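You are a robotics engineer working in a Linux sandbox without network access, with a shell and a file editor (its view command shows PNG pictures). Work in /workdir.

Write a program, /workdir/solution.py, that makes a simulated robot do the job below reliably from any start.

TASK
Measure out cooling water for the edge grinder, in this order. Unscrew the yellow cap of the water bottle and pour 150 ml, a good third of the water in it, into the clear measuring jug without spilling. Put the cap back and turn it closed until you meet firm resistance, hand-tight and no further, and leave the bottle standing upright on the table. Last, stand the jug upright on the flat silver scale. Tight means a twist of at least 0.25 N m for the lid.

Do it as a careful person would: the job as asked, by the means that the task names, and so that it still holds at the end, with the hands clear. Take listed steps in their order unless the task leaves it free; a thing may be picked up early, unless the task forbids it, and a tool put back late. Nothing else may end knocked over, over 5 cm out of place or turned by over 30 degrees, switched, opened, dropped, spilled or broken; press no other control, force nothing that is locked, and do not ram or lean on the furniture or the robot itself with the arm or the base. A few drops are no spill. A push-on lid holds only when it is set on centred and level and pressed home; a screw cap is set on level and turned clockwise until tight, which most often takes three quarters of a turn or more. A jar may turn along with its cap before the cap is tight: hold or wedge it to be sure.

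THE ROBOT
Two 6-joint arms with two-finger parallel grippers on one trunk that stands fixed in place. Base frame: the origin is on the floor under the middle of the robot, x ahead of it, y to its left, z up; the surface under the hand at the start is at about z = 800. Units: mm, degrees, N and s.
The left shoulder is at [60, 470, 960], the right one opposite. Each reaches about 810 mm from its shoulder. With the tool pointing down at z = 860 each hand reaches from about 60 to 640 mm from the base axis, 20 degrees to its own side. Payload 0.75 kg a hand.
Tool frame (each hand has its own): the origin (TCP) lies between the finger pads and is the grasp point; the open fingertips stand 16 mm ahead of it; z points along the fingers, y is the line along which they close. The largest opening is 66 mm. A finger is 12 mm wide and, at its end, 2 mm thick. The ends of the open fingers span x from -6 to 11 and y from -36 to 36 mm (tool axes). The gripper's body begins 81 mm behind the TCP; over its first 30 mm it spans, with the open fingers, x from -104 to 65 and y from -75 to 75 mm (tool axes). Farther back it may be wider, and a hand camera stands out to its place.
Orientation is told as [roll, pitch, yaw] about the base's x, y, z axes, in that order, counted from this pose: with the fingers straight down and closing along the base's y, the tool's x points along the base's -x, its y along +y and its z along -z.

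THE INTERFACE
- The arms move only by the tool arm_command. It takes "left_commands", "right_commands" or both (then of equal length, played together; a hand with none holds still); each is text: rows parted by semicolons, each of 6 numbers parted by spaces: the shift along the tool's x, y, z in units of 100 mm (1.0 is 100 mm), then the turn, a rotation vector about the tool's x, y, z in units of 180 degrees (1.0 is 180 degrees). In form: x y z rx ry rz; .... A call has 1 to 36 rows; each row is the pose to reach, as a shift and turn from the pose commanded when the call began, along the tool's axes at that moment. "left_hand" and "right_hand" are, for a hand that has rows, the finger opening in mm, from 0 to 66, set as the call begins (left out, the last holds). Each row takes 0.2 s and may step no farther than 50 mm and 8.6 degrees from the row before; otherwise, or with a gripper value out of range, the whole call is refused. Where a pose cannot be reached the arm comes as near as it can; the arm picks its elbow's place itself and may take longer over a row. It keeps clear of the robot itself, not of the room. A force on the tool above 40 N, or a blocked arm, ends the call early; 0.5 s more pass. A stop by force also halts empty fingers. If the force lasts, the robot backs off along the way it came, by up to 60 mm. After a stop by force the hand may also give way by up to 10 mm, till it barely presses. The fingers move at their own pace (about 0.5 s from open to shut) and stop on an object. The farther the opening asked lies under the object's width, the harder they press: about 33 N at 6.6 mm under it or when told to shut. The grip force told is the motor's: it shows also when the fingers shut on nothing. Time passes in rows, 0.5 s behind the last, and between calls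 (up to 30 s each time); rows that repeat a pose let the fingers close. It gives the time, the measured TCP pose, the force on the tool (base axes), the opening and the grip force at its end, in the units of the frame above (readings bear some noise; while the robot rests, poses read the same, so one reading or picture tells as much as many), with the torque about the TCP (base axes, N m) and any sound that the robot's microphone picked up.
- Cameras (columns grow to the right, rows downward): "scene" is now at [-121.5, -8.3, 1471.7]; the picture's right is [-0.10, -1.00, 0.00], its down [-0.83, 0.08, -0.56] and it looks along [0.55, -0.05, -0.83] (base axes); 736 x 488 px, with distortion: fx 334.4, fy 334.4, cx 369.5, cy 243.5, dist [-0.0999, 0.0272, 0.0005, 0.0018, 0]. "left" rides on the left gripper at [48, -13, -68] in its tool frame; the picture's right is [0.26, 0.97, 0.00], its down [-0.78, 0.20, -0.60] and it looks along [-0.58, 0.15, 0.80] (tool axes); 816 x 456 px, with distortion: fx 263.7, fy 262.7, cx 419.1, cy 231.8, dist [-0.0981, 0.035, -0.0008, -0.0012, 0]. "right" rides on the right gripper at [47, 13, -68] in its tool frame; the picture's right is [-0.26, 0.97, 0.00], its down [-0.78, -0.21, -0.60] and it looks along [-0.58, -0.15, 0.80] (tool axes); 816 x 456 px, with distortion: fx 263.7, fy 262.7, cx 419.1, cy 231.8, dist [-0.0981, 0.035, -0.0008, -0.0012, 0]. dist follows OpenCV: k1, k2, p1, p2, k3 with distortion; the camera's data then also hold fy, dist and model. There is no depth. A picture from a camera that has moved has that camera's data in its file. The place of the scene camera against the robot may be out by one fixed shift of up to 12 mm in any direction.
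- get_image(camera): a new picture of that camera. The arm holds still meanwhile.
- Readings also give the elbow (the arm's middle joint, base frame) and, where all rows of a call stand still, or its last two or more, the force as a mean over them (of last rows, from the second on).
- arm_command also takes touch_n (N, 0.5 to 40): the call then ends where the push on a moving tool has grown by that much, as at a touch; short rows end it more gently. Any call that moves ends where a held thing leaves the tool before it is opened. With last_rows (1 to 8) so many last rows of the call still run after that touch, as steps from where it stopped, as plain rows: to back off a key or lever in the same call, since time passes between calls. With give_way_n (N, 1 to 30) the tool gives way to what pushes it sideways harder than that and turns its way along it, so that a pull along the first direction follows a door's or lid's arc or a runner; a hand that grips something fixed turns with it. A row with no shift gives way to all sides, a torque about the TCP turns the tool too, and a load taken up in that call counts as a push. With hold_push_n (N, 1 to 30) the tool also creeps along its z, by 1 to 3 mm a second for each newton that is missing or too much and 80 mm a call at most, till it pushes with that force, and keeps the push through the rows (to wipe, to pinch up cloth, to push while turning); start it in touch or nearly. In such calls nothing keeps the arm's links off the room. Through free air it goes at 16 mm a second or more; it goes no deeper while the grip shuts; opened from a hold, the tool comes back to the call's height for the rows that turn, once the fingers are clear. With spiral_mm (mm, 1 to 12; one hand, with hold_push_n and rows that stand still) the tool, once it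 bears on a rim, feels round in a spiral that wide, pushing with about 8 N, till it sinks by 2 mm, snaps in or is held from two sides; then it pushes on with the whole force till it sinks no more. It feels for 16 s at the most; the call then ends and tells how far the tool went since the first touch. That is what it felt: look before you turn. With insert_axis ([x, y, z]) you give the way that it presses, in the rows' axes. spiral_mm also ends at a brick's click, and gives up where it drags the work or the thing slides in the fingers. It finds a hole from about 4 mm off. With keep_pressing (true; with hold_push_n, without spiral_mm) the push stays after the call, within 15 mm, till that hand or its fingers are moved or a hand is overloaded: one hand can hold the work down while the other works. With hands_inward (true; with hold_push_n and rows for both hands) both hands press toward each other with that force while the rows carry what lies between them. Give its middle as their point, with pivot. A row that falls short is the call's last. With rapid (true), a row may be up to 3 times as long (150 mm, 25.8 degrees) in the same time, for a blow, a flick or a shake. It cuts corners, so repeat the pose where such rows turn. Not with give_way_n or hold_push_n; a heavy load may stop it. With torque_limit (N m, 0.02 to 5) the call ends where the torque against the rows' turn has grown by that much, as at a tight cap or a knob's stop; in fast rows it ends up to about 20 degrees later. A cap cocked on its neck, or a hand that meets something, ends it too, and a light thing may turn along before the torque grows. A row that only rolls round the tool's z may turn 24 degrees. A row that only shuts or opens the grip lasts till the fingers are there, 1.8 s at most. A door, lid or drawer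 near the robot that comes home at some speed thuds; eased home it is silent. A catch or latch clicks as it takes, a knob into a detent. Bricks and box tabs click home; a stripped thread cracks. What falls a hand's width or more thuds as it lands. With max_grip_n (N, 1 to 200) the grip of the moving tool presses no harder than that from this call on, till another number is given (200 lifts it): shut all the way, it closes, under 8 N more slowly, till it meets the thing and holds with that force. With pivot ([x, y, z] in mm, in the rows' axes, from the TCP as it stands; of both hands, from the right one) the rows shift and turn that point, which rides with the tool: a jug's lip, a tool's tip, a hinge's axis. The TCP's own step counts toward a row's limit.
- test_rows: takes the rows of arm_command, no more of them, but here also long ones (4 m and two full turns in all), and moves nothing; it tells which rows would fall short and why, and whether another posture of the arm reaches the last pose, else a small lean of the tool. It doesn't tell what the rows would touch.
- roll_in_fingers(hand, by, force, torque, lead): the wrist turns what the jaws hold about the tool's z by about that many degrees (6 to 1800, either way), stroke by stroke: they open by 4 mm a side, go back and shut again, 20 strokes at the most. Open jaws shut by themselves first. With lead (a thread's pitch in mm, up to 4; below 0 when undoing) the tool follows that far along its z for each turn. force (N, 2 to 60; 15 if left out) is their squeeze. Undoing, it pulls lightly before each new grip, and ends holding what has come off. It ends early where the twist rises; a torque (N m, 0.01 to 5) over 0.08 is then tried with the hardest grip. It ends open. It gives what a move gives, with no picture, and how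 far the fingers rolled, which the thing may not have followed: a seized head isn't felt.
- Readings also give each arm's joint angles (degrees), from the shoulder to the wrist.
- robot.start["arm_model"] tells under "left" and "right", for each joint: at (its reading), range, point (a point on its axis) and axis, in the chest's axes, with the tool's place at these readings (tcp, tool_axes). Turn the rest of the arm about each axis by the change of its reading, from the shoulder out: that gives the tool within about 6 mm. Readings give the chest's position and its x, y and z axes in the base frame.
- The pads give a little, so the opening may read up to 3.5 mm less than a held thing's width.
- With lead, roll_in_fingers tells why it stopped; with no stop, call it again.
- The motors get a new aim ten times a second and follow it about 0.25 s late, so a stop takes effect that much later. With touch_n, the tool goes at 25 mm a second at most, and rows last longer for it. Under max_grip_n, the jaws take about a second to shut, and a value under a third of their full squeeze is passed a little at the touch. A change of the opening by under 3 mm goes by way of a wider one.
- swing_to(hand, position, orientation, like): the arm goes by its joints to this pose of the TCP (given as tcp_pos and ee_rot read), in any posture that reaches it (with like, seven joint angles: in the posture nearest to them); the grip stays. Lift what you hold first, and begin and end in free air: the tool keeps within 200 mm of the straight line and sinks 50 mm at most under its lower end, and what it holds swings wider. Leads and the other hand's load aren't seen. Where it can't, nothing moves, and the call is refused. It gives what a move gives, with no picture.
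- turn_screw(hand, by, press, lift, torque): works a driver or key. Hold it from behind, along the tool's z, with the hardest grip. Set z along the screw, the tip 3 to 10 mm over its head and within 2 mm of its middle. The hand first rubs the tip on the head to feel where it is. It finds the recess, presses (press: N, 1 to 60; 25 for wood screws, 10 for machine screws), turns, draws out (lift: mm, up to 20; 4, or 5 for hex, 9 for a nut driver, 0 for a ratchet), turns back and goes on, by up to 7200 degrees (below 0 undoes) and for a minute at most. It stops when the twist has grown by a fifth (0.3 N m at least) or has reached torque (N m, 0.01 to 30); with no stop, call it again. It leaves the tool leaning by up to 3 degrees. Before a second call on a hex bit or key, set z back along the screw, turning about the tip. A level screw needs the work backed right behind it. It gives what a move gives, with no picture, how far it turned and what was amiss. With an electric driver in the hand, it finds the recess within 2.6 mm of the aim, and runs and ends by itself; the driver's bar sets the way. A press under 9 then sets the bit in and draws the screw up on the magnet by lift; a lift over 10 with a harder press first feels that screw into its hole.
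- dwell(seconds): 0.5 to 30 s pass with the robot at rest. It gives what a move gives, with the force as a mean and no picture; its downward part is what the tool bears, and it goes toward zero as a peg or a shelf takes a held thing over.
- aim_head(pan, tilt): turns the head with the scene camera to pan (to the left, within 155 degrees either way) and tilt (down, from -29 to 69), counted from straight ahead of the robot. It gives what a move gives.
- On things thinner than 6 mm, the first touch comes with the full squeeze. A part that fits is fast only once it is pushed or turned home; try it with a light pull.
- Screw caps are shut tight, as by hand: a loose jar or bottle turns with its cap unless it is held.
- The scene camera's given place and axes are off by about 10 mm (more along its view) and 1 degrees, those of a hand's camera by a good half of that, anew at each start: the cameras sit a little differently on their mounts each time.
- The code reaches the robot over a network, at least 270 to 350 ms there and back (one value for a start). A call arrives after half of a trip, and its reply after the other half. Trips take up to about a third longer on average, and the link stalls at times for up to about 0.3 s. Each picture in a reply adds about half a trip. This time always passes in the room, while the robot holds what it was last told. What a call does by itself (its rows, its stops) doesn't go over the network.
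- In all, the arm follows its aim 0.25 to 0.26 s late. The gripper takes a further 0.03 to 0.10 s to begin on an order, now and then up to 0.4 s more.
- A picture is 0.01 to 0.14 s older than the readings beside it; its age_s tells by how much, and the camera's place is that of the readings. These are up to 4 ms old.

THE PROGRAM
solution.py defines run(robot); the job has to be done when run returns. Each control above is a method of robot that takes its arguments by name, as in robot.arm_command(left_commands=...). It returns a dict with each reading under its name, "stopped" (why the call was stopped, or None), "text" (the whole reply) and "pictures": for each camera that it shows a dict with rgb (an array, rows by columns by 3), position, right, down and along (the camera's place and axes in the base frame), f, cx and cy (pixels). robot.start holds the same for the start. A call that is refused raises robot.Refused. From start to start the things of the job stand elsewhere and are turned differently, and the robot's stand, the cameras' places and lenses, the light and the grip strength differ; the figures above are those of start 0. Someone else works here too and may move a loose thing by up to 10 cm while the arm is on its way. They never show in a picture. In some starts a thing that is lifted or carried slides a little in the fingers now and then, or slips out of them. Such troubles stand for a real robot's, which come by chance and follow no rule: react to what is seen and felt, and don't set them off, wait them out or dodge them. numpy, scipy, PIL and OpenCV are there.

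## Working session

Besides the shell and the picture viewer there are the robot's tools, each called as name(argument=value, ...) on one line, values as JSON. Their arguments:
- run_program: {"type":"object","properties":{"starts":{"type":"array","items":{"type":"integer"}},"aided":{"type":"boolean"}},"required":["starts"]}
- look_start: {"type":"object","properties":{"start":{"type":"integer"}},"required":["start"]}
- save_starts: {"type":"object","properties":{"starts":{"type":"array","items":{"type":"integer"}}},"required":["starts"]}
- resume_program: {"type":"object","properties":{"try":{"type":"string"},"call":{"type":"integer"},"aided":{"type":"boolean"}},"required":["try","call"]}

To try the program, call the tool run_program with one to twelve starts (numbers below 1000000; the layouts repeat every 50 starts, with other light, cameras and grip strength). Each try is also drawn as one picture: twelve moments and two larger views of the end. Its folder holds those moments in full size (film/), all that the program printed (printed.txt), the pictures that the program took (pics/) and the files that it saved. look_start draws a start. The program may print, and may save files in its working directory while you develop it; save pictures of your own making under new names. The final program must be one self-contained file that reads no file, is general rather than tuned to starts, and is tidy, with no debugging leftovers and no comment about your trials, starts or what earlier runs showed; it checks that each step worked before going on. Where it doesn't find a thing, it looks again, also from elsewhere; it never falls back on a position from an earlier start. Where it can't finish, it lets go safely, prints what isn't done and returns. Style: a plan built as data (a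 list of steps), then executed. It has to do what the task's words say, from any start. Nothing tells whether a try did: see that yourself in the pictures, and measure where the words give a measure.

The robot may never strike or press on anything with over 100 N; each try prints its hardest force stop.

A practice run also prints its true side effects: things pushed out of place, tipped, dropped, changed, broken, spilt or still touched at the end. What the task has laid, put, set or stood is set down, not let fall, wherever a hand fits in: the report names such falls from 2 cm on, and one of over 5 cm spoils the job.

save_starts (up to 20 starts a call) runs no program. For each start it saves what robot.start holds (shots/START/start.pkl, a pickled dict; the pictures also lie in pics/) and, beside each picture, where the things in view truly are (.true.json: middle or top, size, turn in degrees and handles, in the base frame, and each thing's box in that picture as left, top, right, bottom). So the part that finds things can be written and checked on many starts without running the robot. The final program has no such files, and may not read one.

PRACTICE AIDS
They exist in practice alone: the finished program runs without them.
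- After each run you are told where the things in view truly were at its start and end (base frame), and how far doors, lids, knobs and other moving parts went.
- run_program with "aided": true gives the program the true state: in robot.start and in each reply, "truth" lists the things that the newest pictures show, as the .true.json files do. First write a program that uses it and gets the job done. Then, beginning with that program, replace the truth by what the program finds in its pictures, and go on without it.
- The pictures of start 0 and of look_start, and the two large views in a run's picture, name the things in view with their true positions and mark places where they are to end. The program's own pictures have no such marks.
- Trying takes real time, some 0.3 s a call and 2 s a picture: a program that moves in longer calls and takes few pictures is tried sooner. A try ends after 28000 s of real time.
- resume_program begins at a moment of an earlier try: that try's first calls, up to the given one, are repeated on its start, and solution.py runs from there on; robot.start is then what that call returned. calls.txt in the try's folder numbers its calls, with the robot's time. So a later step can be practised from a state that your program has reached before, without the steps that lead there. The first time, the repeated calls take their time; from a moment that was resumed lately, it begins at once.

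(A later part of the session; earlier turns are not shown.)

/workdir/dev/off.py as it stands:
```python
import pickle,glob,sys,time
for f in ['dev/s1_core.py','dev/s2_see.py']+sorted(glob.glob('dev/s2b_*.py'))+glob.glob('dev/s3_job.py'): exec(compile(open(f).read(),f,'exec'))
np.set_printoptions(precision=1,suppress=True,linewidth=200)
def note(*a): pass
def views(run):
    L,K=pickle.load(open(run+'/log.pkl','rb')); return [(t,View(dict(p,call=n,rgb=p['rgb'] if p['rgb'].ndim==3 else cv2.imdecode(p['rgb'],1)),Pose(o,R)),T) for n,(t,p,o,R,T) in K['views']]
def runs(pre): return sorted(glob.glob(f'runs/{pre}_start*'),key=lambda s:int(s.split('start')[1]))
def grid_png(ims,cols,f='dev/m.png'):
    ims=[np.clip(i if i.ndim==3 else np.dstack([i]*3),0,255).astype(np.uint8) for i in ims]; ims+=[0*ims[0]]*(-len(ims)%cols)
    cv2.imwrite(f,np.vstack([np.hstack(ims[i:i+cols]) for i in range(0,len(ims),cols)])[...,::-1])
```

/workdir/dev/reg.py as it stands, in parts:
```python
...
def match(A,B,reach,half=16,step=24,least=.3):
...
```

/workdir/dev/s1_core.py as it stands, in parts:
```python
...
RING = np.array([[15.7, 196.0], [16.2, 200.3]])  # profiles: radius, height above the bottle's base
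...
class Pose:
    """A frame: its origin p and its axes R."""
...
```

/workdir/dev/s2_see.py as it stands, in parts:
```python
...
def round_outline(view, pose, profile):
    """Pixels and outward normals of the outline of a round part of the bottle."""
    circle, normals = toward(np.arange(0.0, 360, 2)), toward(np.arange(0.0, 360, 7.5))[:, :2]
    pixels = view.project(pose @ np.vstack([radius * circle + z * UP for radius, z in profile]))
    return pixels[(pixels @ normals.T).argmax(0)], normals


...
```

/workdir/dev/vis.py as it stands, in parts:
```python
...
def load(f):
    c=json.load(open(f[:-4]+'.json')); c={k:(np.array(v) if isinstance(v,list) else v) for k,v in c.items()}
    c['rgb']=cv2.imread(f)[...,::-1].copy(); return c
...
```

run_program(starts=[0,3,9,16,18], aided=true)

```text
start 0: the program ran to its end; ended at 766 s after 389 calls; force stops 0; side effects: water/cap is still touched; picture: runs/014_start0/film.png
truly, at the start (base frame, mm): water bottle middle [448.0, 159.0, 906.0], turned 11.0 degrees; measuring jug middle [475.0, -30.0, 872.0], turned 0.0 degrees; bench scale pan top [408.0, -190.0, 818.0], turned -90.0 degrees; lid middle [448.0, 159.0, 1010.0], turned 10.0 degrees; bench scale tare button middle [304.0, -245.0, 819.0], slid to -0.0 (shut 0.0, open 2.0); bench scale middle [390.0, -190.0, 809.0], turned -90.0 degrees; top square of the stack middle [625.0, 316.0, 973.0], turned -89.0 degrees; stacked glass square middle [627.0, 315.0, 968.0], turned -90.0 degrees; stacked glass square middle [624.0, 317.0, 963.0], turned -90.0 degrees; stacked glass square middle [624.0, 316.0, 958.0], turned -90.0 degrees; stacked glass square middle [624.0, 314.0, 953.0], turned -89.0 degrees; stacked glass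 square middle [624.0, 315.0, 948.0], turned -89.0 degrees; stacked glass square middle [624.0, 316.0, 943.0], turned -89.0 degrees; stacked glass square middle [622.0, 315.0, 938.0], turned -89.0 degrees; stacked glass square middle [623.0, 316.0, 933.0], turned -89.0 degrees; tenth square from the top of the stack middle [623.0, 316.0, 928.0], turned -89.0 degrees
truly, at the end (base frame, mm): water bottle middle [450.0, 163.0, 906.0], turned 16.0 degrees; measuring jug middle [475.0, -30.0, 872.0], turned 0.0 degrees; bench scale pan top [408.0, -190.0, 818.0], turned -90.0 degrees; lid middle [287.0, -396.0, 1172.0], turned 97.0 degrees; first square of the single glass strip middle [252.0, -347.0, 802.0], turned -91.0 degrees; second square of the single glass strip middle [361.0, -349.0, 802.0], turned -91.0 degrees; bench scale tare button middle [304.0, -245.0, 819.0], slid to -0.0 (shut 0.0, open 2.0); single glass square middle [258.0, -517.0, 802.0], turned -83.0 degrees; top square of the stack middle [625.0, 316.0, 973.0], turned -89.0 degrees; stacked glass square middle [627.0, 315.0, 968.0], turned -90.0 degrees; stacked glass square middle [624.0, 317.0, 963.0], turned -90.0 degrees; third square of the single glass strip middle [470.0, -351.0, 802.0], turned -91.0 degrees; stacked glass square middle [624.0, 316.0, 958.0], turned -90.0 degrees; stacked glass square middle [624.0, 314.0, 953.0], turned -89.0 degrees; stacked glass square middle [624.0, 315.0, 948.0], turned -89.0 degrees; stacked glass square middle [624.0, 316.0, 943.0], turned -89.0 degrees
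truly, parts that move: bench scale tare button slides from 0 (shut) to 2 (open) mm: -0 at the start, -0 to -0 on the way, -0 at the end
Trouble: the left arm was stopped (stopped in row 11 (left hand): the held thing left the tool; the commanded pose is now the measured one).
Trouble: the cap does not go onto the neck.
Trouble: the cap does not go onto the neck.
Trouble: the cap does not go onto the neck.
Trouble: the bottle is not to be seen standing closed on the table.
Not done: screw the cap back on; stand the bottle on the table; stand the jug on the scale.
cpu 34

start 3: the program ran to its end; ended at 129 s after 70 calls; force stops 0; side effects: water tipped; water is still touched; picture: runs/014_start3/film.png
truly, at the start (base frame, mm): water bottle middle [347.0, 116.0, 906.0], turned 135.0 degrees; measuring jug middle [514.0, 53.0, 872.0], turned -61.0 degrees; bench scale pan top [408.0, -190.0, 818.0], turned -90.0 degrees; lid middle [347.0, 116.0, 1010.0], turned 135.0 degrees; bench scale tare button middle [304.0, -245.0, 819.0], slid to -0.0 (shut 0.0, open 2.0); bench scale middle [390.0, -190.0, 809.0], turned -90.0 degrees; top square of the stack middle [625.0, 316.0, 973.0], turned -89.0 degrees; stacked glass square middle [627.0, 315.0, 968.0], turned -90.0 degrees; stacked glass square middle [624.0, 317.0, 963.0], turned -90.0 degrees; stacked glass square middle [624.0, 316.0, 958.0], turned -90.0 degrees; stacked glass square middle [624.0, 314.0, 953.0], turned -89.0 degrees; stacked glass square middle [624.0, 315.0, 948.0], turned -89.0 degrees; stacked glass square middle [624.0, 316.0, 943.0], turned -89.0 degrees; stacked glass square middle [622.0, 315.0, 938.0], turned -89.0 degrees; stacked glass square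 middle [623.0, 316.0, 933.0], turned -89.0 degrees; tenth square from the top of the stack middle [623.0, 316.0, 928.0], turned -89.0 degrees
truly, at the end (base frame, mm): water bottle middle [167.0, -139.0, 869.0], turned 97.0 degrees; measuring jug middle [514.0, 53.0, 872.0], turned -61.0 degrees; bench scale pan top [408.0, -190.0, 818.0], turned -90.0 degrees; first square of the single glass strip middle [252.0, -347.0, 802.0], turned -91.0 degrees; second square of the single glass strip middle [361.0, -349.0, 802.0], turned -91.0 degrees; bench scale tare button middle [304.0, -245.0, 819.0], slid to -0.0 (shut 0.0, open 2.0); single glass square middle [258.0, -517.0, 802.0], turned -83.0 degrees; top square of the stack middle [625.0, 316.0, 973.0], turned -89.0 degrees; stacked glass square middle [627.0, 315.0, 968.0], turned -90.0 degrees; stacked glass square middle [624.0, 317.0, 963.0], turned -90.0 degrees; stacked glass square middle [624.0, 316.0, 958.0], turned -90.0 degrees; stacked glass square middle [624.0, 314.0, 953.0], turned -89.0 degrees; third square of the single glass strip middle [470.0, -351.0, 802.0], turned -91.0 degrees; stacked glass square middle [624.0, 315.0, 948.0], turned -89.0 degrees; stacked glass square middle [624.0, 316.0, 943.0], turned -89.0 degrees; lid middle [72.0, -141.0, 910.0], turned 97.0 degrees
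truly, parts that move: bench scale tare button slides from 0 (shut) to 2 (open) mm: -0 at the start, -0 to -0 on the way, -0 at the end
Trouble: the bottle slipped out of the fingers.
Trouble: the bottle is not to be seen standing closed on the table.
Trouble: the bottle is not to be seen standing closed on the table.
Not done: unscrew the cap; pour 150 ml into the jug; screw the cap back on; stand the bottle on the table; stand the jug on the scale.
cpu 12

start 9: the program ran to its end; ended at 701 s after 367 calls; force stops 0; side effects: water/cap is still touched; picture: runs/014_start9/film.png
truly, at the start (base frame, mm): water bottle middle [505.0, 205.0, 906.0], turned 167.0 degrees; measuring jug middle [475.0, 20.0, 872.0], turned 0.0 degrees; bench scale pan top [408.0, -140.0, 818.0], turned -90.0 degrees; lid middle [505.0, 205.0, 1010.0], turned 166.0 degrees; single glass square middle [258.0, -467.0, 802.0], turned -83.0 degrees; first square of the single glass strip middle [252.0, -297.0, 802.0], turned -91.0 degrees; second square of the single glass strip middle [361.0, -299.0, 802.0], turned -91.0 degrees; top square of the stack middle [625.0, 366.0, 973.0], turned -89.0 degrees; stacked glass square middle [627.0, 365.0, 968.0], turned -90.0 degrees; stacked glass square middle [624.0, 367.0, 963.0], turned -90.0 degrees; stacked glass square middle [624.0, 366.0, 958.0], turned -90.0 degrees; stacked glass square middle [624.0, 364.0, 953.0], turned -89.0 degrees; stacked glass square middle [624.0, 365.0, 948.0], turned -89.0 degrees; stacked glass square middle [624.0, 366.0, 943.0], turned -89.0 degrees; stacked glass square middle [622.0, 365.0, 938.0], turned -89.0 degrees; stacked glass square middle [623.0, 366.0,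 933.0], turned -89.0 degrees
truly, at the end (base frame, mm): water bottle middle [504.0, 206.0, 906.0], turned 169.0 degrees; measuring jug middle [475.0, 20.0, 872.0], turned 0.0 degrees; bench scale pan top [408.0, -140.0, 818.0], turned -90.0 degrees; lid middle [283.0, -398.0, 1173.0], turned -108.0 degrees; single glass square middle [258.0, -467.0, 802.0], turned -83.0 degrees; first square of the single glass strip middle [252.0, -297.0, 802.0], turned -91.0 degrees; second square of the single glass strip middle [361.0, -299.0, 802.0], turned -91.0 degrees; top square of the stack middle [625.0, 366.0, 973.0], turned -89.0 degrees; stacked glass square middle [627.0, 365.0, 968.0], turned -90.0 degrees; stacked glass square middle [624.0, 367.0, 963.0], turned -90.0 degrees; stacked glass square middle [624.0, 366.0, 958.0], turned -90.0 degrees; stacked glass square middle [624.0, 364.0, 953.0], turned -89.0 degrees; stacked glass square middle [624.0, 365.0, 948.0], turned -89.0 degrees; bench scale tare button middle [304.0, -195.0, 819.0], slid to -0.0 (shut 0.0, open 2.0); stacked glass square middle [624.0, 366.0, 943.0], turned -89.0 degrees; stacked glass square middle [622.0, 365.0, 938.0], turned -89.0 degrees
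truly, parts that move: bench scale tare button slides from 0 (shut) to 2 (open) mm: -0 at the start, -0 to -0 on the way, -0 at the end
Trouble: the cap does not go onto the neck.
Trouble: the cap does not go onto the neck.
Trouble: the cap does not go onto the neck.
Trouble: the bottle is not to be seen standing closed on the table.
Not done: screw the cap back on; stand the bottle on the table; stand the jug on the scale.
cpu 33

start 16: the program ran to its end; ended at 679 s after 349 calls; force stops 0; side effects: water/cap is still touched; picture: runs/014_start16/film.png
truly, at the start (base frame, mm): water bottle middle [479.0, 151.0, 906.0], turned 79.0 degrees; measuring jug middle [459.0, 26.0, 872.0], turned 4.0 degrees; bench scale pan top [408.0, -140.0, 818.0], turned -90.0 degrees; lid middle [479.0, 151.0, 1010.0], turned 79.0 degrees; single glass square middle [258.0, -467.0, 802.0], turned -83.0 degrees; first square of the single glass strip middle [252.0, -297.0, 802.0], turned -91.0 degrees; second square of the single glass strip middle [361.0, -299.0, 802.0], turned -91.0 degrees; third square of the single glass strip middle [470.0, -301.0, 802.0], turned -91.0 degrees; bench scale tare button middle [304.0, -195.0, 819.0], slid to -0.0 (shut 0.0, open 2.0); first square of the left glass strip middle [506.0, -638.0, 802.0], turned -90.0 degrees
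truly, at the end (base frame, mm): water bottle middle [449.0, 202.0, 906.0], turned 81.0 degrees; measuring jug middle [459.0, 26.0, 872.0], turned 4.0 degrees; bench scale pan top [408.0, -140.0, 818.0], turned -90.0 degrees; lid middle [288.0, -397.0, 1177.0], turned 167.0 degrees; single glass square middle [258.0, -467.0, 802.0], turned -83.0 degrees; first square of the single glass strip middle [252.0, -297.0, 802.0], turned -91.0 degrees; second square of the single glass strip middle [361.0, -299.0, 802.0], turned -91.0 degrees; top square of the stack middle [625.0, 366.0, 973.0], turned -89.0 degrees; stacked glass square middle [627.0, 365.0, 968.0], turned -90.0 degrees; stacked glass square middle [624.0, 367.0, 963.0], turned -90.0 degrees; stacked glass square middle [624.0, 366.0, 958.0], turned -90.0 degrees; bench scale tare button middle [304.0, -195.0, 819.0], slid to -0.0 (shut 0.0, open 2.0); stacked glass square middle [624.0, 364.0, 953.0], turned -89.0 degrees; stacked glass square middle [624.0, 365.0, 948.0], turned -89.0 degrees; stacked glass square middle [624.0, 366.0, 943.0], turned -89.0 degrees; stacked glass square middle [622.0, 365.0, 938.0], turned -89.0 degrees
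truly, parts that move: bench scale tare button slides from 0 (shut) to 2 (open) mm: -0 at the start, -0 to -0 on the way, -0 at the end
Trouble: the cap does not go onto the neck.
Trouble: the cap does not go onto the neck.
Trouble: the cap does not go onto the neck.
Trouble: the bottle is not to be seen standing closed on the table.
Not done: screw the cap back on; stand the bottle on the table; stand the jug on the scale.
cpu 31

start 18: the program ran to its end; ended at 593 s after 299 calls; force stops 0; side effects: water/cap is still touched; picture: runs/014_start18/film.png
truly, at the start (base frame, mm): water bottle middle [332.0, 252.0, 906.0], turned 135.0 degrees; measuring jug middle [330.0, 112.0, 872.0], turned -172.0 degrees; bench scale pan top [408.0, -140.0, 818.0], turned -90.0 degrees; lid middle [332.0, 252.0, 1010.0], turned 134.0 degrees; single glass square middle [258.0, -467.0, 802.0], turned -83.0 degrees; top square of the stack middle [625.0, 366.0, 973.0], turned -89.0 degrees; stacked glass square middle [627.0, 365.0, 968.0], turned -90.0 degrees; stacked glass square middle [624.0, 367.0, 963.0], turned -90.0 degrees; stacked glass square middle [624.0, 366.0, 958.0], turned -90.0 degrees; stacked glass square middle [624.0, 364.0, 953.0], turned -89.0 degrees; stacked glass square middle [624.0, 365.0, 948.0], turned -89.0 degrees; stacked glass square middle [624.0, 366.0, 943.0], turned -89.0 degrees; first square of the single glass strip middle [252.0, -297.0, 802.0], turned -91.0 degrees; stacked glass square middle [622.0, 365.0, 938.0], turned -89.0 degrees; second square of the single glass strip middle [361.0, -299.0, 802.0], turned -91.0 degrees; stacked glass square middle [623.0, 366.0, 933.0], turned -89.0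 degrees
truly, at the end (base frame, mm): water bottle middle [287.0, 289.0, 906.0], turned 114.0 degrees; measuring jug middle [330.0, 112.0, 872.0], turned -172.0 degrees; bench scale pan top [408.0, -140.0, 818.0], turned -90.0 degrees; lid middle [279.0, -405.0, 1175.0], turned -124.0 degrees; single glass square middle [258.0, -467.0, 802.0], turned -83.0 degrees; first square of the single glass strip middle [252.0, -297.0, 802.0], turned -91.0 degrees; top square of the stack middle [625.0, 366.0, 973.0], turned -89.0 degrees; second square of the single glass strip middle [361.0, -299.0, 802.0], turned -91.0 degrees; stacked glass square middle [627.0, 365.0, 968.0], turned -90.0 degrees; stacked glass square middle [624.0, 367.0, 963.0], turned -90.0 degrees; stacked glass square middle [624.0, 366.0, 958.0], turned -90.0 degrees; stacked glass square middle [624.0, 364.0, 953.0], turned -89.0 degrees; stacked glass square middle [624.0, 365.0, 948.0], turned -89.0 degrees; stacked glass square middle [624.0, 366.0, 943.0], turned -89.0 degrees; stacked glass square middle [622.0, 365.0, 938.0], turned -89.0 degrees; bench scale tare button middle [304.0, -195.0, 819.0], slid to -0.0 (shut 0.0, open 2.0)
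truly, parts that move: bench scale tare button slides from 0 (shut) to 2 (open) mm: -0 at the start, -0 to -0 on the way, -0 at the end
Trouble: the cap does not go onto the neck.
Trouble: the bottle's neck is not to be seen.
Trouble: the cap does not go onto the neck.
Trouble: the bottle is not to be seen standing closed on the table.
Not done: screw the cap back on; stand the bottle on the table; stand the jug on the scale.
cpu 31
```

```bash
cd /workdir; sed -n '/== screw/,$p' runs/014_start9/n.txt | head -42 | cut -c1-190; for s in 0 16 18 9; do echo == $s; grep "\] on \|\] above\|seat" runs/014_start$s/n.txt | head -13 | tr '\n' ' '; echo; done
```

```text
[99 238] == screw the cap back on
[99 238] carry 1012.06 69.35
[101 242]   label [ 5.1  0.4 -4.4  0.  -0.6 -0.5] share 0.88
[102 245] station left [ 271.8 -147.9 1005.9] err [-0.2 -0.7  0.9] [-0.2  0.   0.1] q [ 71.  32.  94.   1. -35.  -1.] F [-0.1 -1.8 -4.6] [0.16, 0.13, 0.02] w 55.4 31.9
[102 245]   TRUE water bottle [271.0, -141.0, 1009.0] 128.0 0 [902.0, 1115.0]
[105 251]   yellow 2 [ 271.3 -141.8  901.6] moved [ 0.4  0.4 -3.5] share 0.71 1
[107 258]   yellow 2 [ 271.  -142.2  902.8] moved [-0.4 -0.1  0.9] share 0.56 2
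[107 258] neck shift [ 0.9 -0.7  0.8] axis [ 0.   0.4 57.3]
[107 258]   yellow 2 [ 270.  -142.6  902.8] moved [-1.  -0.4 -0. ] share 0.56 1
[107 258]   yellow 3 [  1.4   0.6 215.9] moved [ 0.8  0.1 -0.1] share 0.83 1
[110 263]   yellow 3 [  1.1   0.5 216.2] moved [-0.3 -0.1  0.3] share 0.81 1
[114 271] above [ 1.2  0.5 14.5]
[115 271]   TRUE water bottle [272.0, -140.0, 1010.0] 128.0 0 [904.0, 1117.0]
[115 271]   TRUE lid [271.0, -140.0, 1125.0] 88.0 1 [1118.0, 1131.0]
[116 275] on [1.  0.2 6.5]
[116 275]  right [ 268.8 -141.8 1125. ] err [-0.3 -0.8  6.4] [ 1.  -0.5  0.2] q [  58.    7.   69.   -0.  104. -159.] F [ 5.6  8.5 12.7] [-0.43, 0.32, 0.04] w 29.8 32.7
[116 275]  left [ 271.9 -147.6 1006.5] err [-0.1 -0.4  1.5] [ 0.  -0.4  0.1] q [ 71.  32.  94.   0. -35.  -1.] F [ 0.6 -2.5 -3.8] [0.02, -0.05, 0.03] w 55.4 32.4
[117 275]   TRUE water bottle [271.0, -140.0, 1009.0] 128.0 1 [902.0, 1116.0]
[117 275]   TRUE lid [270.0, -140.0, 1116.0] 88.0 1 [1109.0, 1123.0]
[119 278]   yellow 3 [  1.1   0.5 216.2] moved [-0. -0. -0.] share 0.77 1
[123 285] above [ 0.8 -0.2 14.3]
[124 285]   TRUE water bottle [271.0, -140.0, 1011.0] 128.0 1 [904.0, 1118.0]
[124 285]   TRUE lid [270.0, -140.0, 1125.0] 88.0 1 [1118.0, 1131.0]
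[125 288] on [ 0.8 -0.1  6.6]
[125 288]  right [ 267.5 -142.7 1125.3] err [ 0.1 -1.3  7. ] [ 1.  -0.7 -0.1] q [  58.    6.   70.   -0.  103. -159.] F [ 7.1  9.2 15.9] [-0.42, 0.5, 0.03] w 29.8 32.2
[125 288]  left [ 271.5 -147.8 1006.8] err [-0.5 -0.6  1.8] [ 0.2 -0.8  0. ] q [ 71.  32.  94.   0. -35.  -2.] F [-0.4 -1.3 -3.8] [-0.34, -0.34, -0.03] w 55.4 32.2
[126 288]   TRUE water bottle [271.0, -140.0, 1010.0] 128.0 1 [902.0, 1117.0]
[126 288]   TRUE lid [269.0, -141.0, 1116.0] 88.0 1 [1109.0, 1123.0]
[128 291]   yellow 3 [  1.2   0.5 216.2] moved [ 0. -0. -0.] share 0.77 1
[132 298] above [ 1.1  0.  13.9]
[133 298]   TRUE water bottle [271.0, -140.0, 1011.0] 128.0 1 [904.0, 1119.0]
[133 298]   TRUE lid [270.0, -140.0, 1125.0] 88.0 1 [1118.0, 1132.0]
[134 302] on [ 0.9 -0.2  6.8]
[134 302]  right [ 268.2 -142.1 1126. ] err [-0.9 -0.8  6.8] [ 1.  -0.5 -0.1] q [  58.    7.   69.   -0.  103. -159.] F [2.1 3.7 6.8] [-0.21, 0.19, 0.02] w 29.8 33.1
[134 302]  left [ 271.8 -147.3 1007.3] err [-0.2 -0.1  2.3] [ 0.1 -0.6  0. ] q [ 71.  32.  94.   0. -35.  -1.] F [-0.6 -2.1 -3.5] [0.2, 0.0, 0.06] w 55.4 32.3
[135 302]   TRUE water bottle [271.0, -140.0, 1010.0] 128.0 1 [903.0, 1117.0]
[135 302]   TRUE lid [270.0, -141.0, 1117.0] 88.0 1 [1110.0, 1124.0]
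[137 305]   yellow 3 [  1.2   0.5 216.1] moved [ 0.  0. -0.] share 0.79 1
[141 312] above [ 1.1  1.6 13.9]
[142 312]   TRUE water bottle [272.0, -140.0, 1012.0] 128.0 1 [905.0, 1119.0]
[142 312]   TRUE lid [271.0, -137.0, 1126.0] 88.0 1 [1119.0, 1133.0]
[143 316] on [0.6 0.7 6.7]
== 0
[87 196] seat [ -0.    0.1 216.2] [133 312] above [ 0.7  1.5 12. ] [135 316] on [0.8 0.1 8.4] [142 327] above [-1.1  0.9 15.1] [144 331] on [-1.3  0.5 14.3] [151 341] above [ 1.1  0.1 12.6] [153 345] on [ 0.6 -0.4  8.1] [157 350] above [ 1.2  2.3 14.4] [159 354] on [ 0.7  2.1 14.4] [166 365] above [-1.4  1.4 14.8] [168 369] on [ 0.2 -0.2  8.5] [175 379] above [-4.3  0.8 15. ] [177 383] on [-4.4  0.7 14.6] 
== 16
[62 145] seat [  0.4  -0.2 217.1] [100 244] above [ 0.5  0.3 14.1] [102 248] on [1.1 0.5 9.8] [109 259] above [-1.5  0.3 16.2] [111 263] on [-1.4 -0.1 15.8] [118 273] above [ 0.7 -0.2 12.6] [120 277] on [ 0.8 -0.1  9.4] [125 284] above [-0.2  1.3 14.3] [127 288] on [0.2 1.3 9. ] [134 298] above [-1.1  1.4 16.4] [136 302] on [-1.4  1.1 16.1] [143 312] above [-2.2  0.4 16.2] [145 316] on [-2.1 -0.5 15.6] 
== 18
[66 147] seat [ -0.4  -0.1 216.2] [110 260] above [ 0.7  0.8 13.9] [112 264] on [ 1.5  0.6 10.5] [119 274] above [-1.2  0.4 16.2] [121 278] on [-1.2 -0.8 16.2] [128 288] above [ 1.   1.3 10.2] [130 292] on [1.  0.5 9.9] [137 301] above [ 0.4  1.9 12.8] [139 305] on [ 1.2  1.  10. ] [146 315] above [-1.6  2.3 16.7] [148 319] on [-1.9  1.4 16.3] [155 329] above [-2.  -0.5 16.4] [157 333] on [-2.1 -1.4 16.2] 
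== 9
[66 149] seat [  0.3  -0.3 219.9] [114 271] above [ 1.2  0.5 14.5] [116 275] on [1.  0.2 6.5] [123 285] above [ 0.8 -0.2 14.3] [125 288] on [ 0.8 -0.1  6.6] [132 298] above [ 1.1  0.  13.9] [134 302] on [ 0.9 -0.2  6.8] [141 312] above [ 1.1  1.6 13.9] [143 316] on [0.6 0.7 6.7] [150 326] above [ 0.7  3.7 14.2] [152 330] on [-0.3  3.2 13.7] [159 340] above [-1.2  0.2 13.7] [161 344] on [-1.9 -0.7 13.1] 
```

```bash
cd /workdir && sed -n '/grip left/,/TROUBLE/p' runs/014_start3/n.txt | cut -c1-190; grep -A3 TROUBLE runs/014_start3/n.txt | head -4;  echo; grep -B8 -A22 "held thing" runs/014_start0/n.txt | cut -c1-190 | head -50
```

```text
[44 92] grip left [348.8 117.7 900.3] err [ 0.  -0.7  0.3] [ 0.  -0.1 -0.1] q [ 51.  29. 140.  -0. -79.  -0.] F [ 0.8 -2.4  0.5] [0.18, 0.2, 0.12] w 56.5 33.0
[45 92]   label [-1.5  1.  -0.4  0.  -0.9 -0.8] share 0.83
[45 92]   TRUE water bottle [348.0, 117.0, 907.0] 135.0 0 [800.0, 1013.0]
[46 96] == unscrew the cap
[46 96] carry 998.43 66.15
[47 102] TROUBLE the bottle slipped out of the fingers
[47 102] TROUBLE the bottle slipped out of the fingers
[50 102]   TRUE water bottle [273.0, -148.0, 929.0] 124.0 4 [820.0, 1039.0]
[50 102]   TRUE lid [275.0, -156.0, 1033.0] 124.0 4 [1024.0, 1041.0]
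[50 102]   TRUE measuring jug [514.0, 53.0, 872.0] -61.0 0 [800.0, 945.0]

[35 74]   yellow 5 [450.  154.2 799.3] moved [-0.4 -0.5 -0.7] share 0.85 1
[39 81]   jug at [0.6 0.  0. ] -3.0 score 9.88
[40 81]   yellow 5 [446.5 155.9 799.3] moved [-3.5  1.6  0. ] share 0.75 1
[44 95] grip left [449.8 154.3 901.4] err [1.  0.3 1.4] [-0.1 -0.1  0. ] q [ 39.  31. 130.   0. -72.  -0.] F [0.8 0.5 0.7] [0.09, 0.0, -0.09] w 58.3 32.9
[45 95]   label [ 1.8  1.9  3.8  0.  -0.8 -0.2] share 0.82
[45 95]   TRUE water bottle [448.0, 159.0, 907.0] 10.0 0 [800.0, 1013.0]
[46 98] == unscrew the cap
[46 98] carry 1091.77 31.44
[47 102]    > arm_command ['stopped in row 11 (left hand): the held thing left the tool; the commanded pose is now the measured one']
[47 102] TROUBLE the left arm was stopped (stopped in row 11 (left hand): the held thing left the tool; the commanded pose is now the measured one)
[50 102]   TRUE water bottle [451.0, 162.0, 906.0] 12.0 0 [800.0, 1013.0]
[50 102]   TRUE lid [451.0, 162.0, 1010.0] 12.0 0 [1003.0, 1016.0]
[50 102]   TRUE measuring jug [475.0, -30.0, 872.0] 0.0 0 [800.0, 945.0]
[56 118] == unscrew the cap
[57 118]   yellow 5 [453.6 158.3 800. ] moved [ 0.  -0.3 -0. ] share 1.0 1
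[57 118] side 0.0 74.95
[59 121]   yellow 5 [453.9 156.9 799.5] moved [ 0.3 -1.3 -0.5] share 0.88 1
[63 128]   jug at [1.2 0.  0. ] -3.0 score 10.03
[64 128]   yellow 5 [450.1 159.3 798.8] moved [-3.8  2.3 -0.7] share 0.65 1
[68 142] grip left [453.2 156.9 901.2] err [ 0.8 -0.5  1.2] [-0.1 -0.4 -0. ] q [ 39.  31. 130.   0. -72.  -0.] F [-2.3  2.2  0.1] [-0.11, -0.2, -0.01] w 57.8 32.2
[69 142]   label [ 2.4  1.9  3.3 -0.   0.2 -0.7] share 0.78
[69 142]   TRUE water bottle [451.0, 162.0, 906.0] 12.0 0 [800.0, 1013.0]
[70 146] carry 1092.37 31.4
[73 155]   label [ 2.4  1.8  3.3 -0.   0.1 -0.7] share 0.87
[73 155] station left [ 268.1 -139.5  997.3] err [ 0.1  0.9 -5.1] [0.5 0.  0.1] q [ 71.  32.  96.   1. -38.  -1.] F [ 0.3 -1.7 -8.1] [0.11, 0.03, -0.04] w 57.8 31.9
[73 155]   TRUE water bottle [270.0, -137.0, 1002.0] -21.0 1 [895.0, 1109.0]
[76 163]   yellow 5 [ 266.7 -139.5  896.4] moved [-3.4 -0.7 -0.6] share 0.94 1
[78 170]   yellow 5 [ 266.9 -140.5  899.5] moved [-0.1 -0.5  1.7] share 0.77 2
[78 170] neck shift [-3.6 -1.2  1.2] axis [-0.3  0.  57.3]
[84 183] cap right [ 266.3 -140.1 1113.6] err [0.2 0.2 0.2] [ 0.2 -0.2 -0. ] q [ 58.   7.  71.  -0. 102. 165.] F [2.8 4.9 3.2] [-0.36, 0.23, 0.02] w 30.2 33.3
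[87 196] unscrewed right [ 265.8 -140.5 1117.5] err [-0.2 -0.2  1.4] [ 0.4 -0.2  0.1] q [  58.    7.   71.   -0.  102. -155.] F [2.5 4.2 4.4] [-0.18, 0.15, -0.02] w 30.0 33.5
[87 196] seat [ -0.    0.1 216.2]
```

```bash
cd /workdir && cat > dev/wid.py <<'E'
import pickle,sys,glob
for r in sorted(sum([glob.glob(f'runs/{a}*') for a in sys.argv[1:]],[])):
    L,K=pickle.load(open(f'{r}/log.pkl','rb')); last=None
    for i,l in enumerate(L):
        s=l['state']; w=(s['left_gripper_width'],s['right_gripper_width'])
        if last:
          for k,n in enumerate(('left','right')):
            if abs(w[k]-last[k])>0.35 and n+'_hand' not in l['kw']: print(r[5:],i+1,l['name'],[k[:5] for k in l['kw']],'t',L[i-1]['state']['clock'],s['clock'],n,last[k],'->',w[k],s[n+'_finger_force'],L[i-1]['state'][n+'_tcp_pos'],s[n+'_tcp_pos'])
        last=w
E
python3 dev/wid.py 014; python3 - <<'E'
import pickle,numpy as np
for r in ('014_start0','014_start3'):
    L,K=pickle.load(open(f'runs/{r}/log.pkl','rb'))
    for i in range(45,52):
        s=L[i]['state']; print(r,i+1,L[i]['name'],s['clock'],s['left_gripper_width'],s['left_finger_force'],s['left_tcp_pos'],s['left_contact_force'],[(t['centre'],t.get('tilt')) for t in L[i]['truth'] if t['name']=='water bottle'])
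    print(np.array([[float(x) for x in row.split()] for row in L[46]['kw']['left_commands'].split(';')])[:,:3].round(2)[:14].tolist())
E
```

```text
014_start0 47 arm_command ['left_'] t 98.5 101.6 left 58.3 -> 0.0 23.7 [452.2, 154.1, 906.9] [455.6, 149.7, 1089.6]
014_start0 372 arm_command ['left_'] t 724.2 734.1 left 57.1 -> 56.4 27.6 [273.8, -141.4, 996.2] [453.9, 157.1, 917.4]
014_start3 47 arm_command ['left_'] t 95.9 102.2 left 56.5 -> 38.0 32.1 [373.5, 130.5, 908.6] [296.7, -137.4, 996.2]
014_start9 48 arm_command ['left_'] t 95.6 103.7 left 57.8 -> 56.8 29.1 [504.1, 204.9, 916.2] [268.7, -142.5, 1092.9]
014_start9 98 arm_command ['left_'] t 227.6 237.3 left 56.7 -> 55.4 32.4 [344.4, -45.4, 993.3] [314.7, -62.3, 1018.0]
014_start0 46 arm_command 98.5 58.3 32.9 [452.2, 154.1, 906.9] [1.6, 0.5, -3.7] [([447.0, 159.0, 920.0], 0)]
014_start0 47 arm_command 101.6 0.0 23.7 [455.6, 149.7, 1089.6] [7.5, -8.1, 0.5] [([451.0, 162.0, 906.0], 0)]
014_start0 48 get_image 101.6 0.0 23.7 [455.6, 149.7, 1089.6] [7.5, -8.1, 0.5] [([451.0, 162.0, 906.0], 0)]
014_start0 49 get_image 101.6 0.0 23.7 [455.6, 149.7, 1089.6] [7.5, -8.1, 0.5] [([451.0, 162.0, 906.0], 0)]
014_start0 50 get_image 101.6 0.0 23.7 [455.6, 149.7, 1089.6] [7.5, -8.1, 0.5] [([451.0, 162.0, 906.0], 0)]
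014_start0 51 swing_to 104.4 0.0 24.0 [455.8, 150.8, 1088.8] [8.1, -6.4, 0.3] [([451.0, 162.0, 906.0], 0)]
014_start0 52 arm_command 106.3 0.0 24.4 [455.7, 151.0, 1088.6] [7.0, -5.1, -0.6] [([451.0, 162.0, 906.0], 0)]
[[-0.26, -0.0, -0.02], [-0.46, -0.0, -0.03], [-0.73, -0.0, 0.01], [-0.93, -0.0, 0.0], [-1.13, -0.0, -0.01], [-1.34, -0.0, -0.02], [-1.54, -0.0, -0.03], [-1.74, -0.0, -0.04], [-1.94, -0.0, -0.05], [-1.73, -0.14, 0.08], [-1.73, -0.28, 0.14], [-1.73, -0.41, 0.19], [-1.73, -0.55, 0.25], [-1.73, -0.7, 0.29]]
014_start3 46 arm_command 95.9 56.5 32.9 [373.5, 130.5, 908.6] [-1.8, -0.5, -4.5] [([347.0, 118.0, 921.0], 0)]
014_start3 47 arm_command 102.2 38.0 32.1 [296.7, -137.4, 996.2] [-2.6, 9.3, -4.1] [([273.0, -148.0, 929.0], 4)]
014_start3 48 get_image 102.2 38.0 32.1 [296.7, -137.4, 996.2] [-2.6, 9.3, -4.1] [([273.0, -148.0, 929.0], 4)]
014_start3 49 get_image 102.2 38.0 32.1 [296.7, -137.4, 996.2] [-2.6, 9.3, -4.1] [([273.0, -148.0, 929.0], 4)]
014_start3 50 get_image 102.2 38.0 32.1 [296.7, -137.4, 996.2] [-2.6, 9.3, -4.1] [([273.0, -148.0, 929.0], 4)]
014_start3 51 arm_command 105.5 38.0 31.9 [296.9, -137.6, 997.0] [-1.3, 6.8, -3.7] [([273.0, -149.0, 930.0], 4)]
014_start3 52 arm_command 107.3 66.0 0.0 [295.5, -138.5, 998.3] [-1.3, 5.4, -4.5] [([256.0, -137.0, 922.0], 6)]
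[[-0.22, -0.01, -0.02], [-0.39, -0.01, -0.02], [-0.56, -0.02, -0.03], [-0.8, -0.03, 0.02], [-0.98, -0.04, 0.01], [-0.8, -0.15, 0.13], [-0.8, -0.26, 0.23], [-0.8, -0.37, 0.32], [-0.8, -0.49, 0.41], [-0.8, -0.61, 0.51], [-0.8, -0.73, 0.59], [-0.8, -0.86, 0.68], [-0.8, -0.99, 0.76], [-0.8, -1.12, 0.84]]
```

```bash
cd /workdir && ls runs/014_start3/film runs/014_start0/film | tr '\n' ' '; grep "label\|grip left" runs/014_start9/n.txt | cut -c1-100 | head -14; grep "label" runs/014_start0/n.txt | tail -4; cat > dev/t33.py <<'E'
exec(open('dev/off.py').read())
def pick(run,calls,cam=None): return [v for t,v,T in views('runs/'+run) if v.picture['call'] in calls and cam in(None,t)]
def fit(im): 
    o=np.zeros((488,816,3),np.uint8); o[:im.shape[0],:im.shape[1]]=im; return o
if __name__=='__main__':
    ims=[]
    for a in sys.argv[1:]:
        r,c=a.split(':'); ims+=[fit(v.rgb) for v in pick(r,[int(x) for x in c.split(',')])]
    grid_png(ims,2)
E
python3 dev/t33.py 014_start3:48,49 014_start9:115,117
```

```text
runs/014_start0/film: 00_0s.png 01_37s.png 02_79s.png 03_118s.png 04_173s.png 05_240s.png 06_338s.png 07_413s.png 08_515s.png 09_624s.png 10_725s.png 11_766s.png  runs/014_start3/film: 00_0s.png 01_6s.png 02_18s.png 03_36s.png 04_47s.png 05_65s.png 06_68s.png 07_80s.png 08_96s.png 09_111s.png 10_118s.png 11_129s.png [45 92] grip left [504.  204.5 900.4] err [ 0.3 -0.1  0.4] [-0.  -0.1  0.1] q [ 31.  33. 127.   1. -
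[46 92]   label [ 1.5  1.5  1.4 -0.   0.3 -0.4] share 0.83
[50 106]   label [ 2.4  0.5 -0.6  0.  -1.9 -0.6] share 0.93
[75 171]   label [ 2.9  0.6 -0.9  0.  -1.5 -0.7] share 0.87
[77 177]   label [ 2.9  0.5 -1.   0.  -1.4 -0.5] share 0.78
[84 193]   label [ 3.   0.4 -1.   0.  -1.4 -0.5] share 0.87
[92 215]   label [ 3.1  0.2 -1.   0.  -1.2 -0.3] share 0.88
[96 228]   label [ 2.9  0.3 -0.9  0.  -1.5 -0.3] share 0.85
[101 242]   label [ 5.1  0.4 -4.4  0.  -0.6 -0.5] share 0.88
[188 389]   label [ 4.3  0.5 -4.5  0.   0.  -0.2] share 0.87
[271 529]   label [ 3.9  0.5 -4.6  0.  -0.2  0. ] share 0.88
[354 675]   label [ 3.1  1.  -3.3 -0.  -1.1  0.2] share 0.45
[357 681]   label [ 3.8  0.5 -4.7 -0.  -0.2  0.1] share 0.92
[204 430]   label [ 3.5  1.2  2.1 -0.  -5.4  0.1] share 0.95
[287 578]   label [ 3.3  1.2  1.8 -0.  -5.2  0.1] share 0.93
[374 736]   label [ 5.   1.2 -1.7  0.  -6.2 -0.6] share 0.8
[379 746]   label [ 4.6  1.1 -1.7  0.  -5.  -0.5] share 0.8
```

View /workdir/dev/m.png

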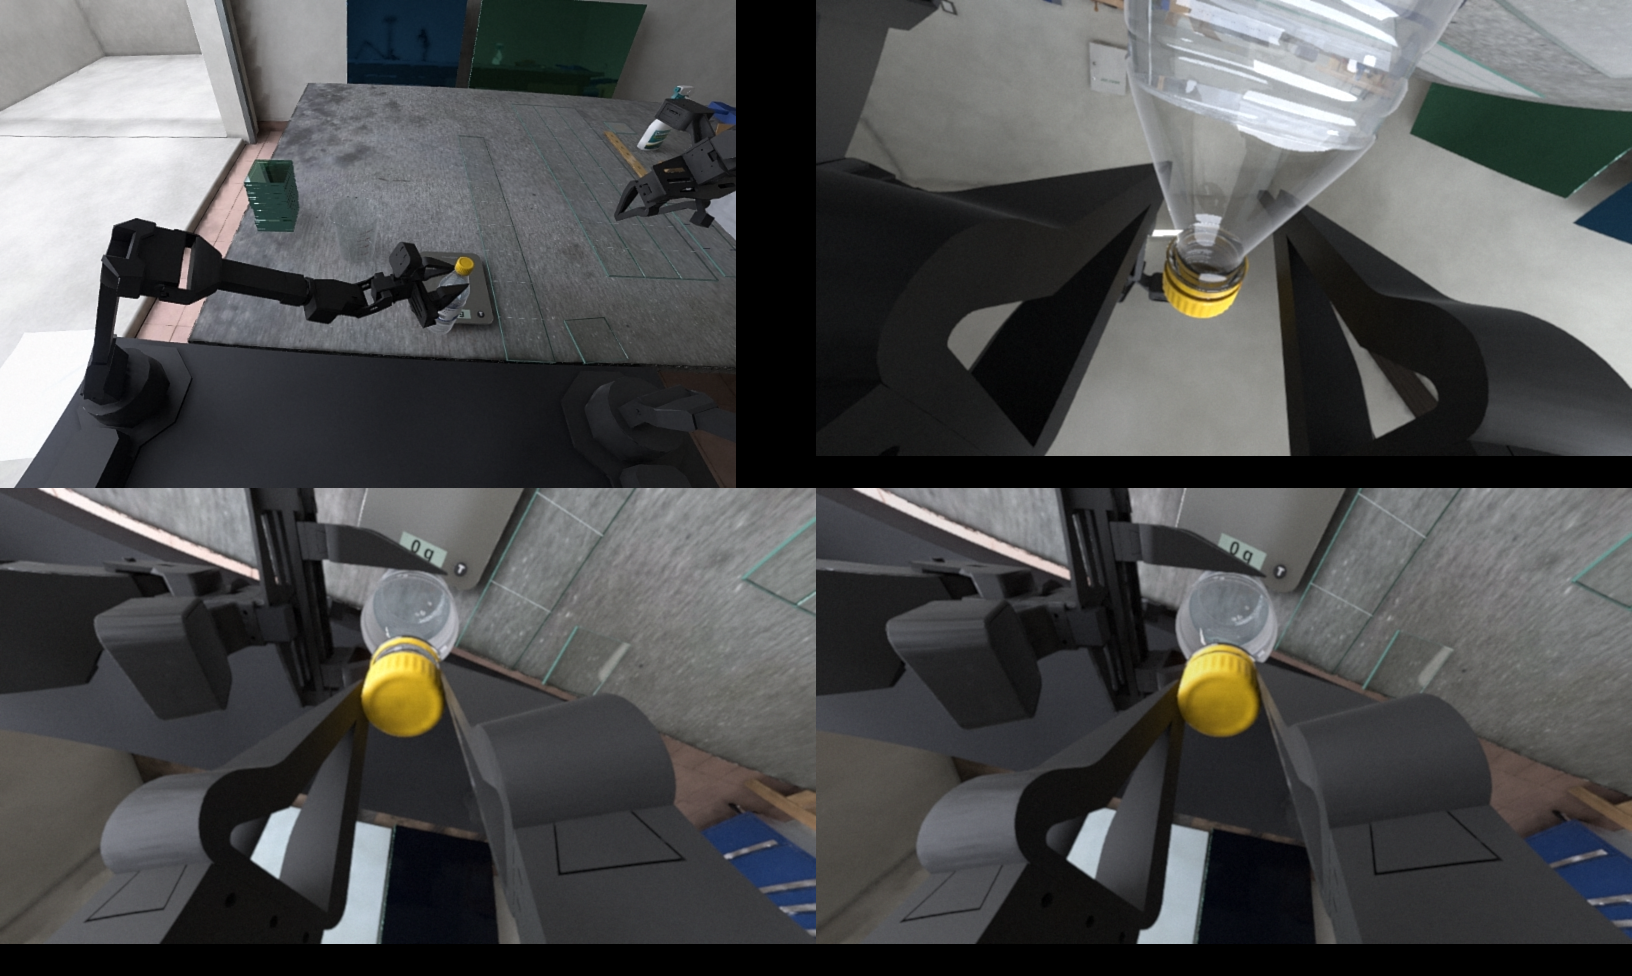

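```bash
cd /workdir && for s in 0 9 16 18; do echo == $s; grep "neck shift\|TILT" runs/014_start$s/n.txt | cut -c1-70; grep -B4 "\] on " runs/014_start$s/n.txt | head -4 | cut -c1-90;  grep -A4 "\] on " runs/014_start$s/n.txt | head -5 | grep "on \|TRUE"| cut -c1-90; done; grep -B6 "TROUBLE the bottle's neck" runs/014_start18/n.txt | cut -c1-120; sed -n '/== pour/,/== screw/p' runs/014_start16/n.txt | cut -c1-150; grep -A12 "TROUBLE the cap" runs/014_start16/n.txt | tail -9 | cut -c1-180;  tail -n 12 runs/014_start16/n.txt | cut -c1-180
```

```text
== 0
[78 170] neck shift [-3.6 -1.2  1.2] axis [-0.3  0.  57.3]
[115 268] TILT 85.31 85.65 84.79
[126 299] neck shift [-2.5 -1.2 -2.9] axis [-0.2  0.6 57.3]
[210 448] neck shift [-2.5 -0.3 -2.2] axis [-0.3  0.4 57.3]
[292 593] neck shift [-2.4 -0.8 -2. ] axis [-0.1  0.4 57.3]
[129 305]   yellow 3 [  1.    0.2 210.8] moved [ 0.1  0.  -0.1] share 0.81 1
[133 312] above [ 0.7  1.5 12. ]
[134 312]   TRUE water bottle [271.0, -139.0, 1012.0] -20.0 1 [905.0, 1118.0]
[134 312]   TRUE lid [269.0, -138.0, 1122.0] -73.0 1 [1115.0, 1129.0]
[135 316] on [0.8 0.1 8.4]
[136 316]   TRUE water bottle [270.0, -139.0, 1009.0] -19.0 2 [901.0, 1117.0]
[136 316]   TRUE lid [267.0, -141.0, 1115.0] -72.0 2 [1108.0, 1123.0]
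== 9
[56 122] neck shift [ 0.8 -1.   3.3] axis [-0.3  0.2 57.3]
[96 228] TILT 85.34 85.27 84.99
[107 258] neck shift [ 0.9 -0.7  0.8] axis [ 0.   0.4 57.3]
[193 404] neck shift [ 1.8 -0.4 -0.4] axis [-0.6 -0.4 57.3]
[276 544] neck shift [ 1.2 -1.4 -0.3] axis [-0.3  0.4 57.3]
[110 263]   yellow 3 [  1.1   0.5 216.2] moved [-0.3 -0.1  0.3] share 0.81 1
[114 271] above [ 1.2  0.5 14.5]
[115 271]   TRUE water bottle [272.0, -140.0, 1010.0] 128.0 0 [904.0, 1117.0]
[115 271]   TRUE lid [271.0, -140.0, 1125.0] 88.0 1 [1118.0, 1131.0]
[116 275] on [1.  0.2 6.5]
[117 275]   TRUE water bottle [271.0, -140.0, 1009.0] 128.0 1 [902.0, 1116.0]
[117 275]   TRUE lid [270.0, -140.0, 1116.0] 88.0 1 [1109.0, 1123.0]
== 16
[54 121] neck shift [-2.4 -1.9 -0.2] axis [-0.2  0.4 57.3]
[86 207] TILT 85.28 85.39 84.78
[96 236] neck shift [-2.6 -0.2 -7.1] axis [ 0.   1.  57.3]
[177 378] neck shift [-2.2 -0.8 -8.3] axis [-0.1 -0.1 57.3]
[257 517] neck shift [-2.3 -0.9 -7. ] axis [-0.1  0.2 57.3]
[99 242]   yellow 3 [  0.1   0.4 213.7] moved [-0.1  0.   0.1] share 0.83 1
[100 244] above [ 0.5  0.3 14.1]
[101 244]   TRUE water bottle [273.0, -137.0, 1006.0] 45.0 1 [899.0, 1114.0]
[101 244]   TRUE lid [271.0, -136.0, 1117.0] 6.0 1 [1110.0, 1124.0]
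[102 248] on [1.1 0.5 9.8]
[103 248]   TRUE water bottle [272.0, -138.0, 1004.0] 45.0 1 [897.0, 1112.0]
[103 248]   TRUE lid [270.0, -138.0, 1111.0] 6.0 1 [1104.0, 1117.0]
== 18
[59 125] neck shift [-4.8  4.8 -1.4] axis [-0.  -0.7 57.3]
[92 214] TILT 85.73 85.72 85.92
[103 248] neck shift [-5.2  4.4 -7.9] axis [-0.2  0.4 57.3]
[202 425] neck shift [-4.9  4.2 -6.5] axis [-0.1  0.5 57.3]
[106 253]   yellow 3 [  0.6  -0.2 211.9] moved [-0. -0.  0.] share 0.79 1
[110 260] above [ 0.7  0.8 13.9]
[111 260]   TRUE water bottle [266.0, -139.0, 1010.0] 113.0 1 [902.0, 1117.0]
[111 260]   TRUE lid [266.0, -140.0, 1120.0] 73.0 0 [1113.0, 1126.0]
[112 264] on [ 1.5  0.6 10.5]
[113 264]   TRUE water bottle [265.0, -139.0, 1007.0] 113.0 2 [899.0, 1115.0]
[113 264]   TRUE lid [263.0, -142.0, 1114.0] 73.0 2 [1107.0, 1121.0]
[182 376] carry 996.81 62.99
[184 378]   label [-2.7  2.4  0.2  0.  -2.  -0.3] share 0.92
[184 378] station left [ 269.1 -141.9  996.9] err [0.5 1.2 0.1] [-0.1 -0.3 -0.1] q [ 71.  32.  96.   0. -36.  -1.] F [ 1
[184 378]   TRUE water bottle [267.0, -138.0, 1005.0] 114.0 0 [898.0, 1112.0]
[187 386]   yellow 2 [ 267.3 -135.8  895.5] moved [ 1.9 -0.2  2.2] share 0.69 1
[189 392]   yellow 2 [ 265.4 -135.7  894.1] moved [-1.6  0.3 -2.2] share 0.39 2
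[189 392] TROUBLE the bottle's neck is not to be seen
[67 162] == pour 150 ml into the jug
[69 162]   jug at [1.2 0.9 0. ] 3.0 score 10.39
[69 162] pour way (1, 0, 12) 13.13
[69 162] carry 1010.02 65.71
[71 167]   label [ 0.3  0.9  4.8  0.  -0.3 -0.7] share 0.87
[73 174]   label [-0.   0.9  4.9  0.  -0.7 -0.4] share 0.77
[75 174]   jug at [1.2 0.9 0. ] 126.0 score 5.84
[77 181]   label [ 1.1  0.5  4.3 -0.   0.6 -0.5] share 0.88
[79 181]   jug at [1.2 0.9 0. ] 3.0 score 7.2
[82 195]   label [ 1.3  0.5  4.1 -0.   0.8 -0.5] share 0.87
[83 199] tilt 85.52 85.35 84.85
[84 203] tilt 85.52 85.28 84.78
[85 207] tilt 85.52 85.28 84.78
[85 207] tilt 85.52 85.28 84.78
[85 207] tilt 85.52 85.28 84.78
[85 207] tilt 85.52 85.28 84.78
[85 207] tilt 85.52 85.28 84.78
[85 207] tilt 85.52 85.28 84.78
[86 207]   label [ 2.   0.3  3.8 -0.   1.4 -0.6] share 0.9
[86 207] TILT 85.28 85.39 84.78
[87 207]   TRUE water bottle [328.0, -33.0, 988.0] 107.0 85 [936.0, 1040.0]
[89 219] == screw the cap back on
[332 639]   jug at [1.2 0.9 0. ] 3.0 score 8.53
[332 639] carry 1091.51 30.2
[335 651]   label [ 2.4  0.9  2.6  0.  -1.4 -0.9] share 0.83
[337 657] down left [447.1 197.3 900.6] err [ 1.1 -0.6  2.2] [-0.3 -0.4  0.1] q [ 35.  29. 136.   0. -74.  -1.] F [-1.2  2.1 -1.8] [-0.02, -0.05, -0.14] w 57.1 31.7
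[338 659] down left [448.3 197.  900.3] err [ 2.3 -0.9  5.8] [-0.9 -1.   0.1] q [ 35.  30. 136.   0. -75.  -1.] F [ 1.4  0.1 -1.1] [-0.19, -0.19, -0.03] w 57.1 31.5
[339 659]   label [ 1.6  0.9  2.8  0.  -0.3 -0.7] share 0.82
[339 659]   TRUE water bottle [447.0, 201.0, 907.0] 81.0 1 [800.0, 1014.0]
[345 676]   yellow 5 [415.8 235.5 800. ] moved [-12.5  22.2   0. ] share 0.15 1
[346 676] TROUBLE the bottle is not to be seen standing closed on the table
[332 639]   jug at [1.2 0.9 0. ] 3.0 score 8.53
[332 639] carry 1091.51 30.2
[335 651]   label [ 2.4  0.9  2.6  0.  -1.4 -0.9] share 0.83
[337 657] down left [447.1 197.3 900.6] err [ 1.1 -0.6  2.2] [-0.3 -0.4  0.1] q [ 35.  29. 136.   0. -74.  -1.] F [-1.2  2.1 -1.8] [-0.02, -0.05, -0.14] w 57.1 31.7
[338 659] down left [448.3 197.  900.3] err [ 2.3 -0.9  5.8] [-0.9 -1.   0.1] q [ 35.  30. 136.   0. -75.  -1.] F [ 1.4  0.1 -1.1] [-0.19, -0.19, -0.03] w 57.1 31.5
[339 659]   label [ 1.6  0.9  2.8  0.  -0.3 -0.7] share 0.82
[339 659]   TRUE water bottle [447.0, 201.0, 907.0] 81.0 1 [800.0, 1014.0]
[345 676]   yellow 5 [415.8 235.5 800. ] moved [-12.5  22.2   0. ] share 0.15 1
[346 676] TROUBLE the bottle is not to be seen standing closed on the table
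[349 676]   TRUE water bottle [449.0, 202.0, 906.0] 81.0 0 [800.0, 1013.0]
[349 676]   TRUE lid [288.0, -397.0, 1177.0] 167.0 25 [1162.0, 1192.0]
[349 676]   TRUE measuring jug [459.0, 26.0, 872.0] 4.0 0 [800.0, 945.0]
```

```bash
cd /workdir && cat > dev/t35.py <<'E'
exec(open('dev/off.py').read())
import re
def note(*a): print(*a)
ims=[]; D=[]
for s in (0,9,16,18):
    run=f'runs/014_start{s}'; N=open(run+'/n.txt').read().split('\n'); V={v.picture['call']:v for t,v,T in views(run)}
    F=[(int(m[1]),np.array(m[2].split(),float)) for l in N for m in [re.match(r'\[(\d+) \d+\]   yellow 2 \[(.*?)\].* 2$',l)] if m]
    for c,p in F[:2]:
        vs=[V[c-2],V[c]]; D.append((s,c,p,vs))
        for v in vs:
            P=round_outline(v,Pose(p),RING)[0]; o=P.mean(0).astype(int)-45
            im=cv2.resize(v.rgb[o[1]:o[1]+90,o[0]:o[0]+90],None,fx=4,fy=4,interpolation=cv2.INTER_CUBIC)
            for u in P: cv2.circle(im,tuple(((u-o+.5)*4).round().astype(int)),1,(255,0,0),-1)
            ims.append(im)
grid_png(ims,4)
E
python3 dev/t35.py
```

```text
(no output)
```

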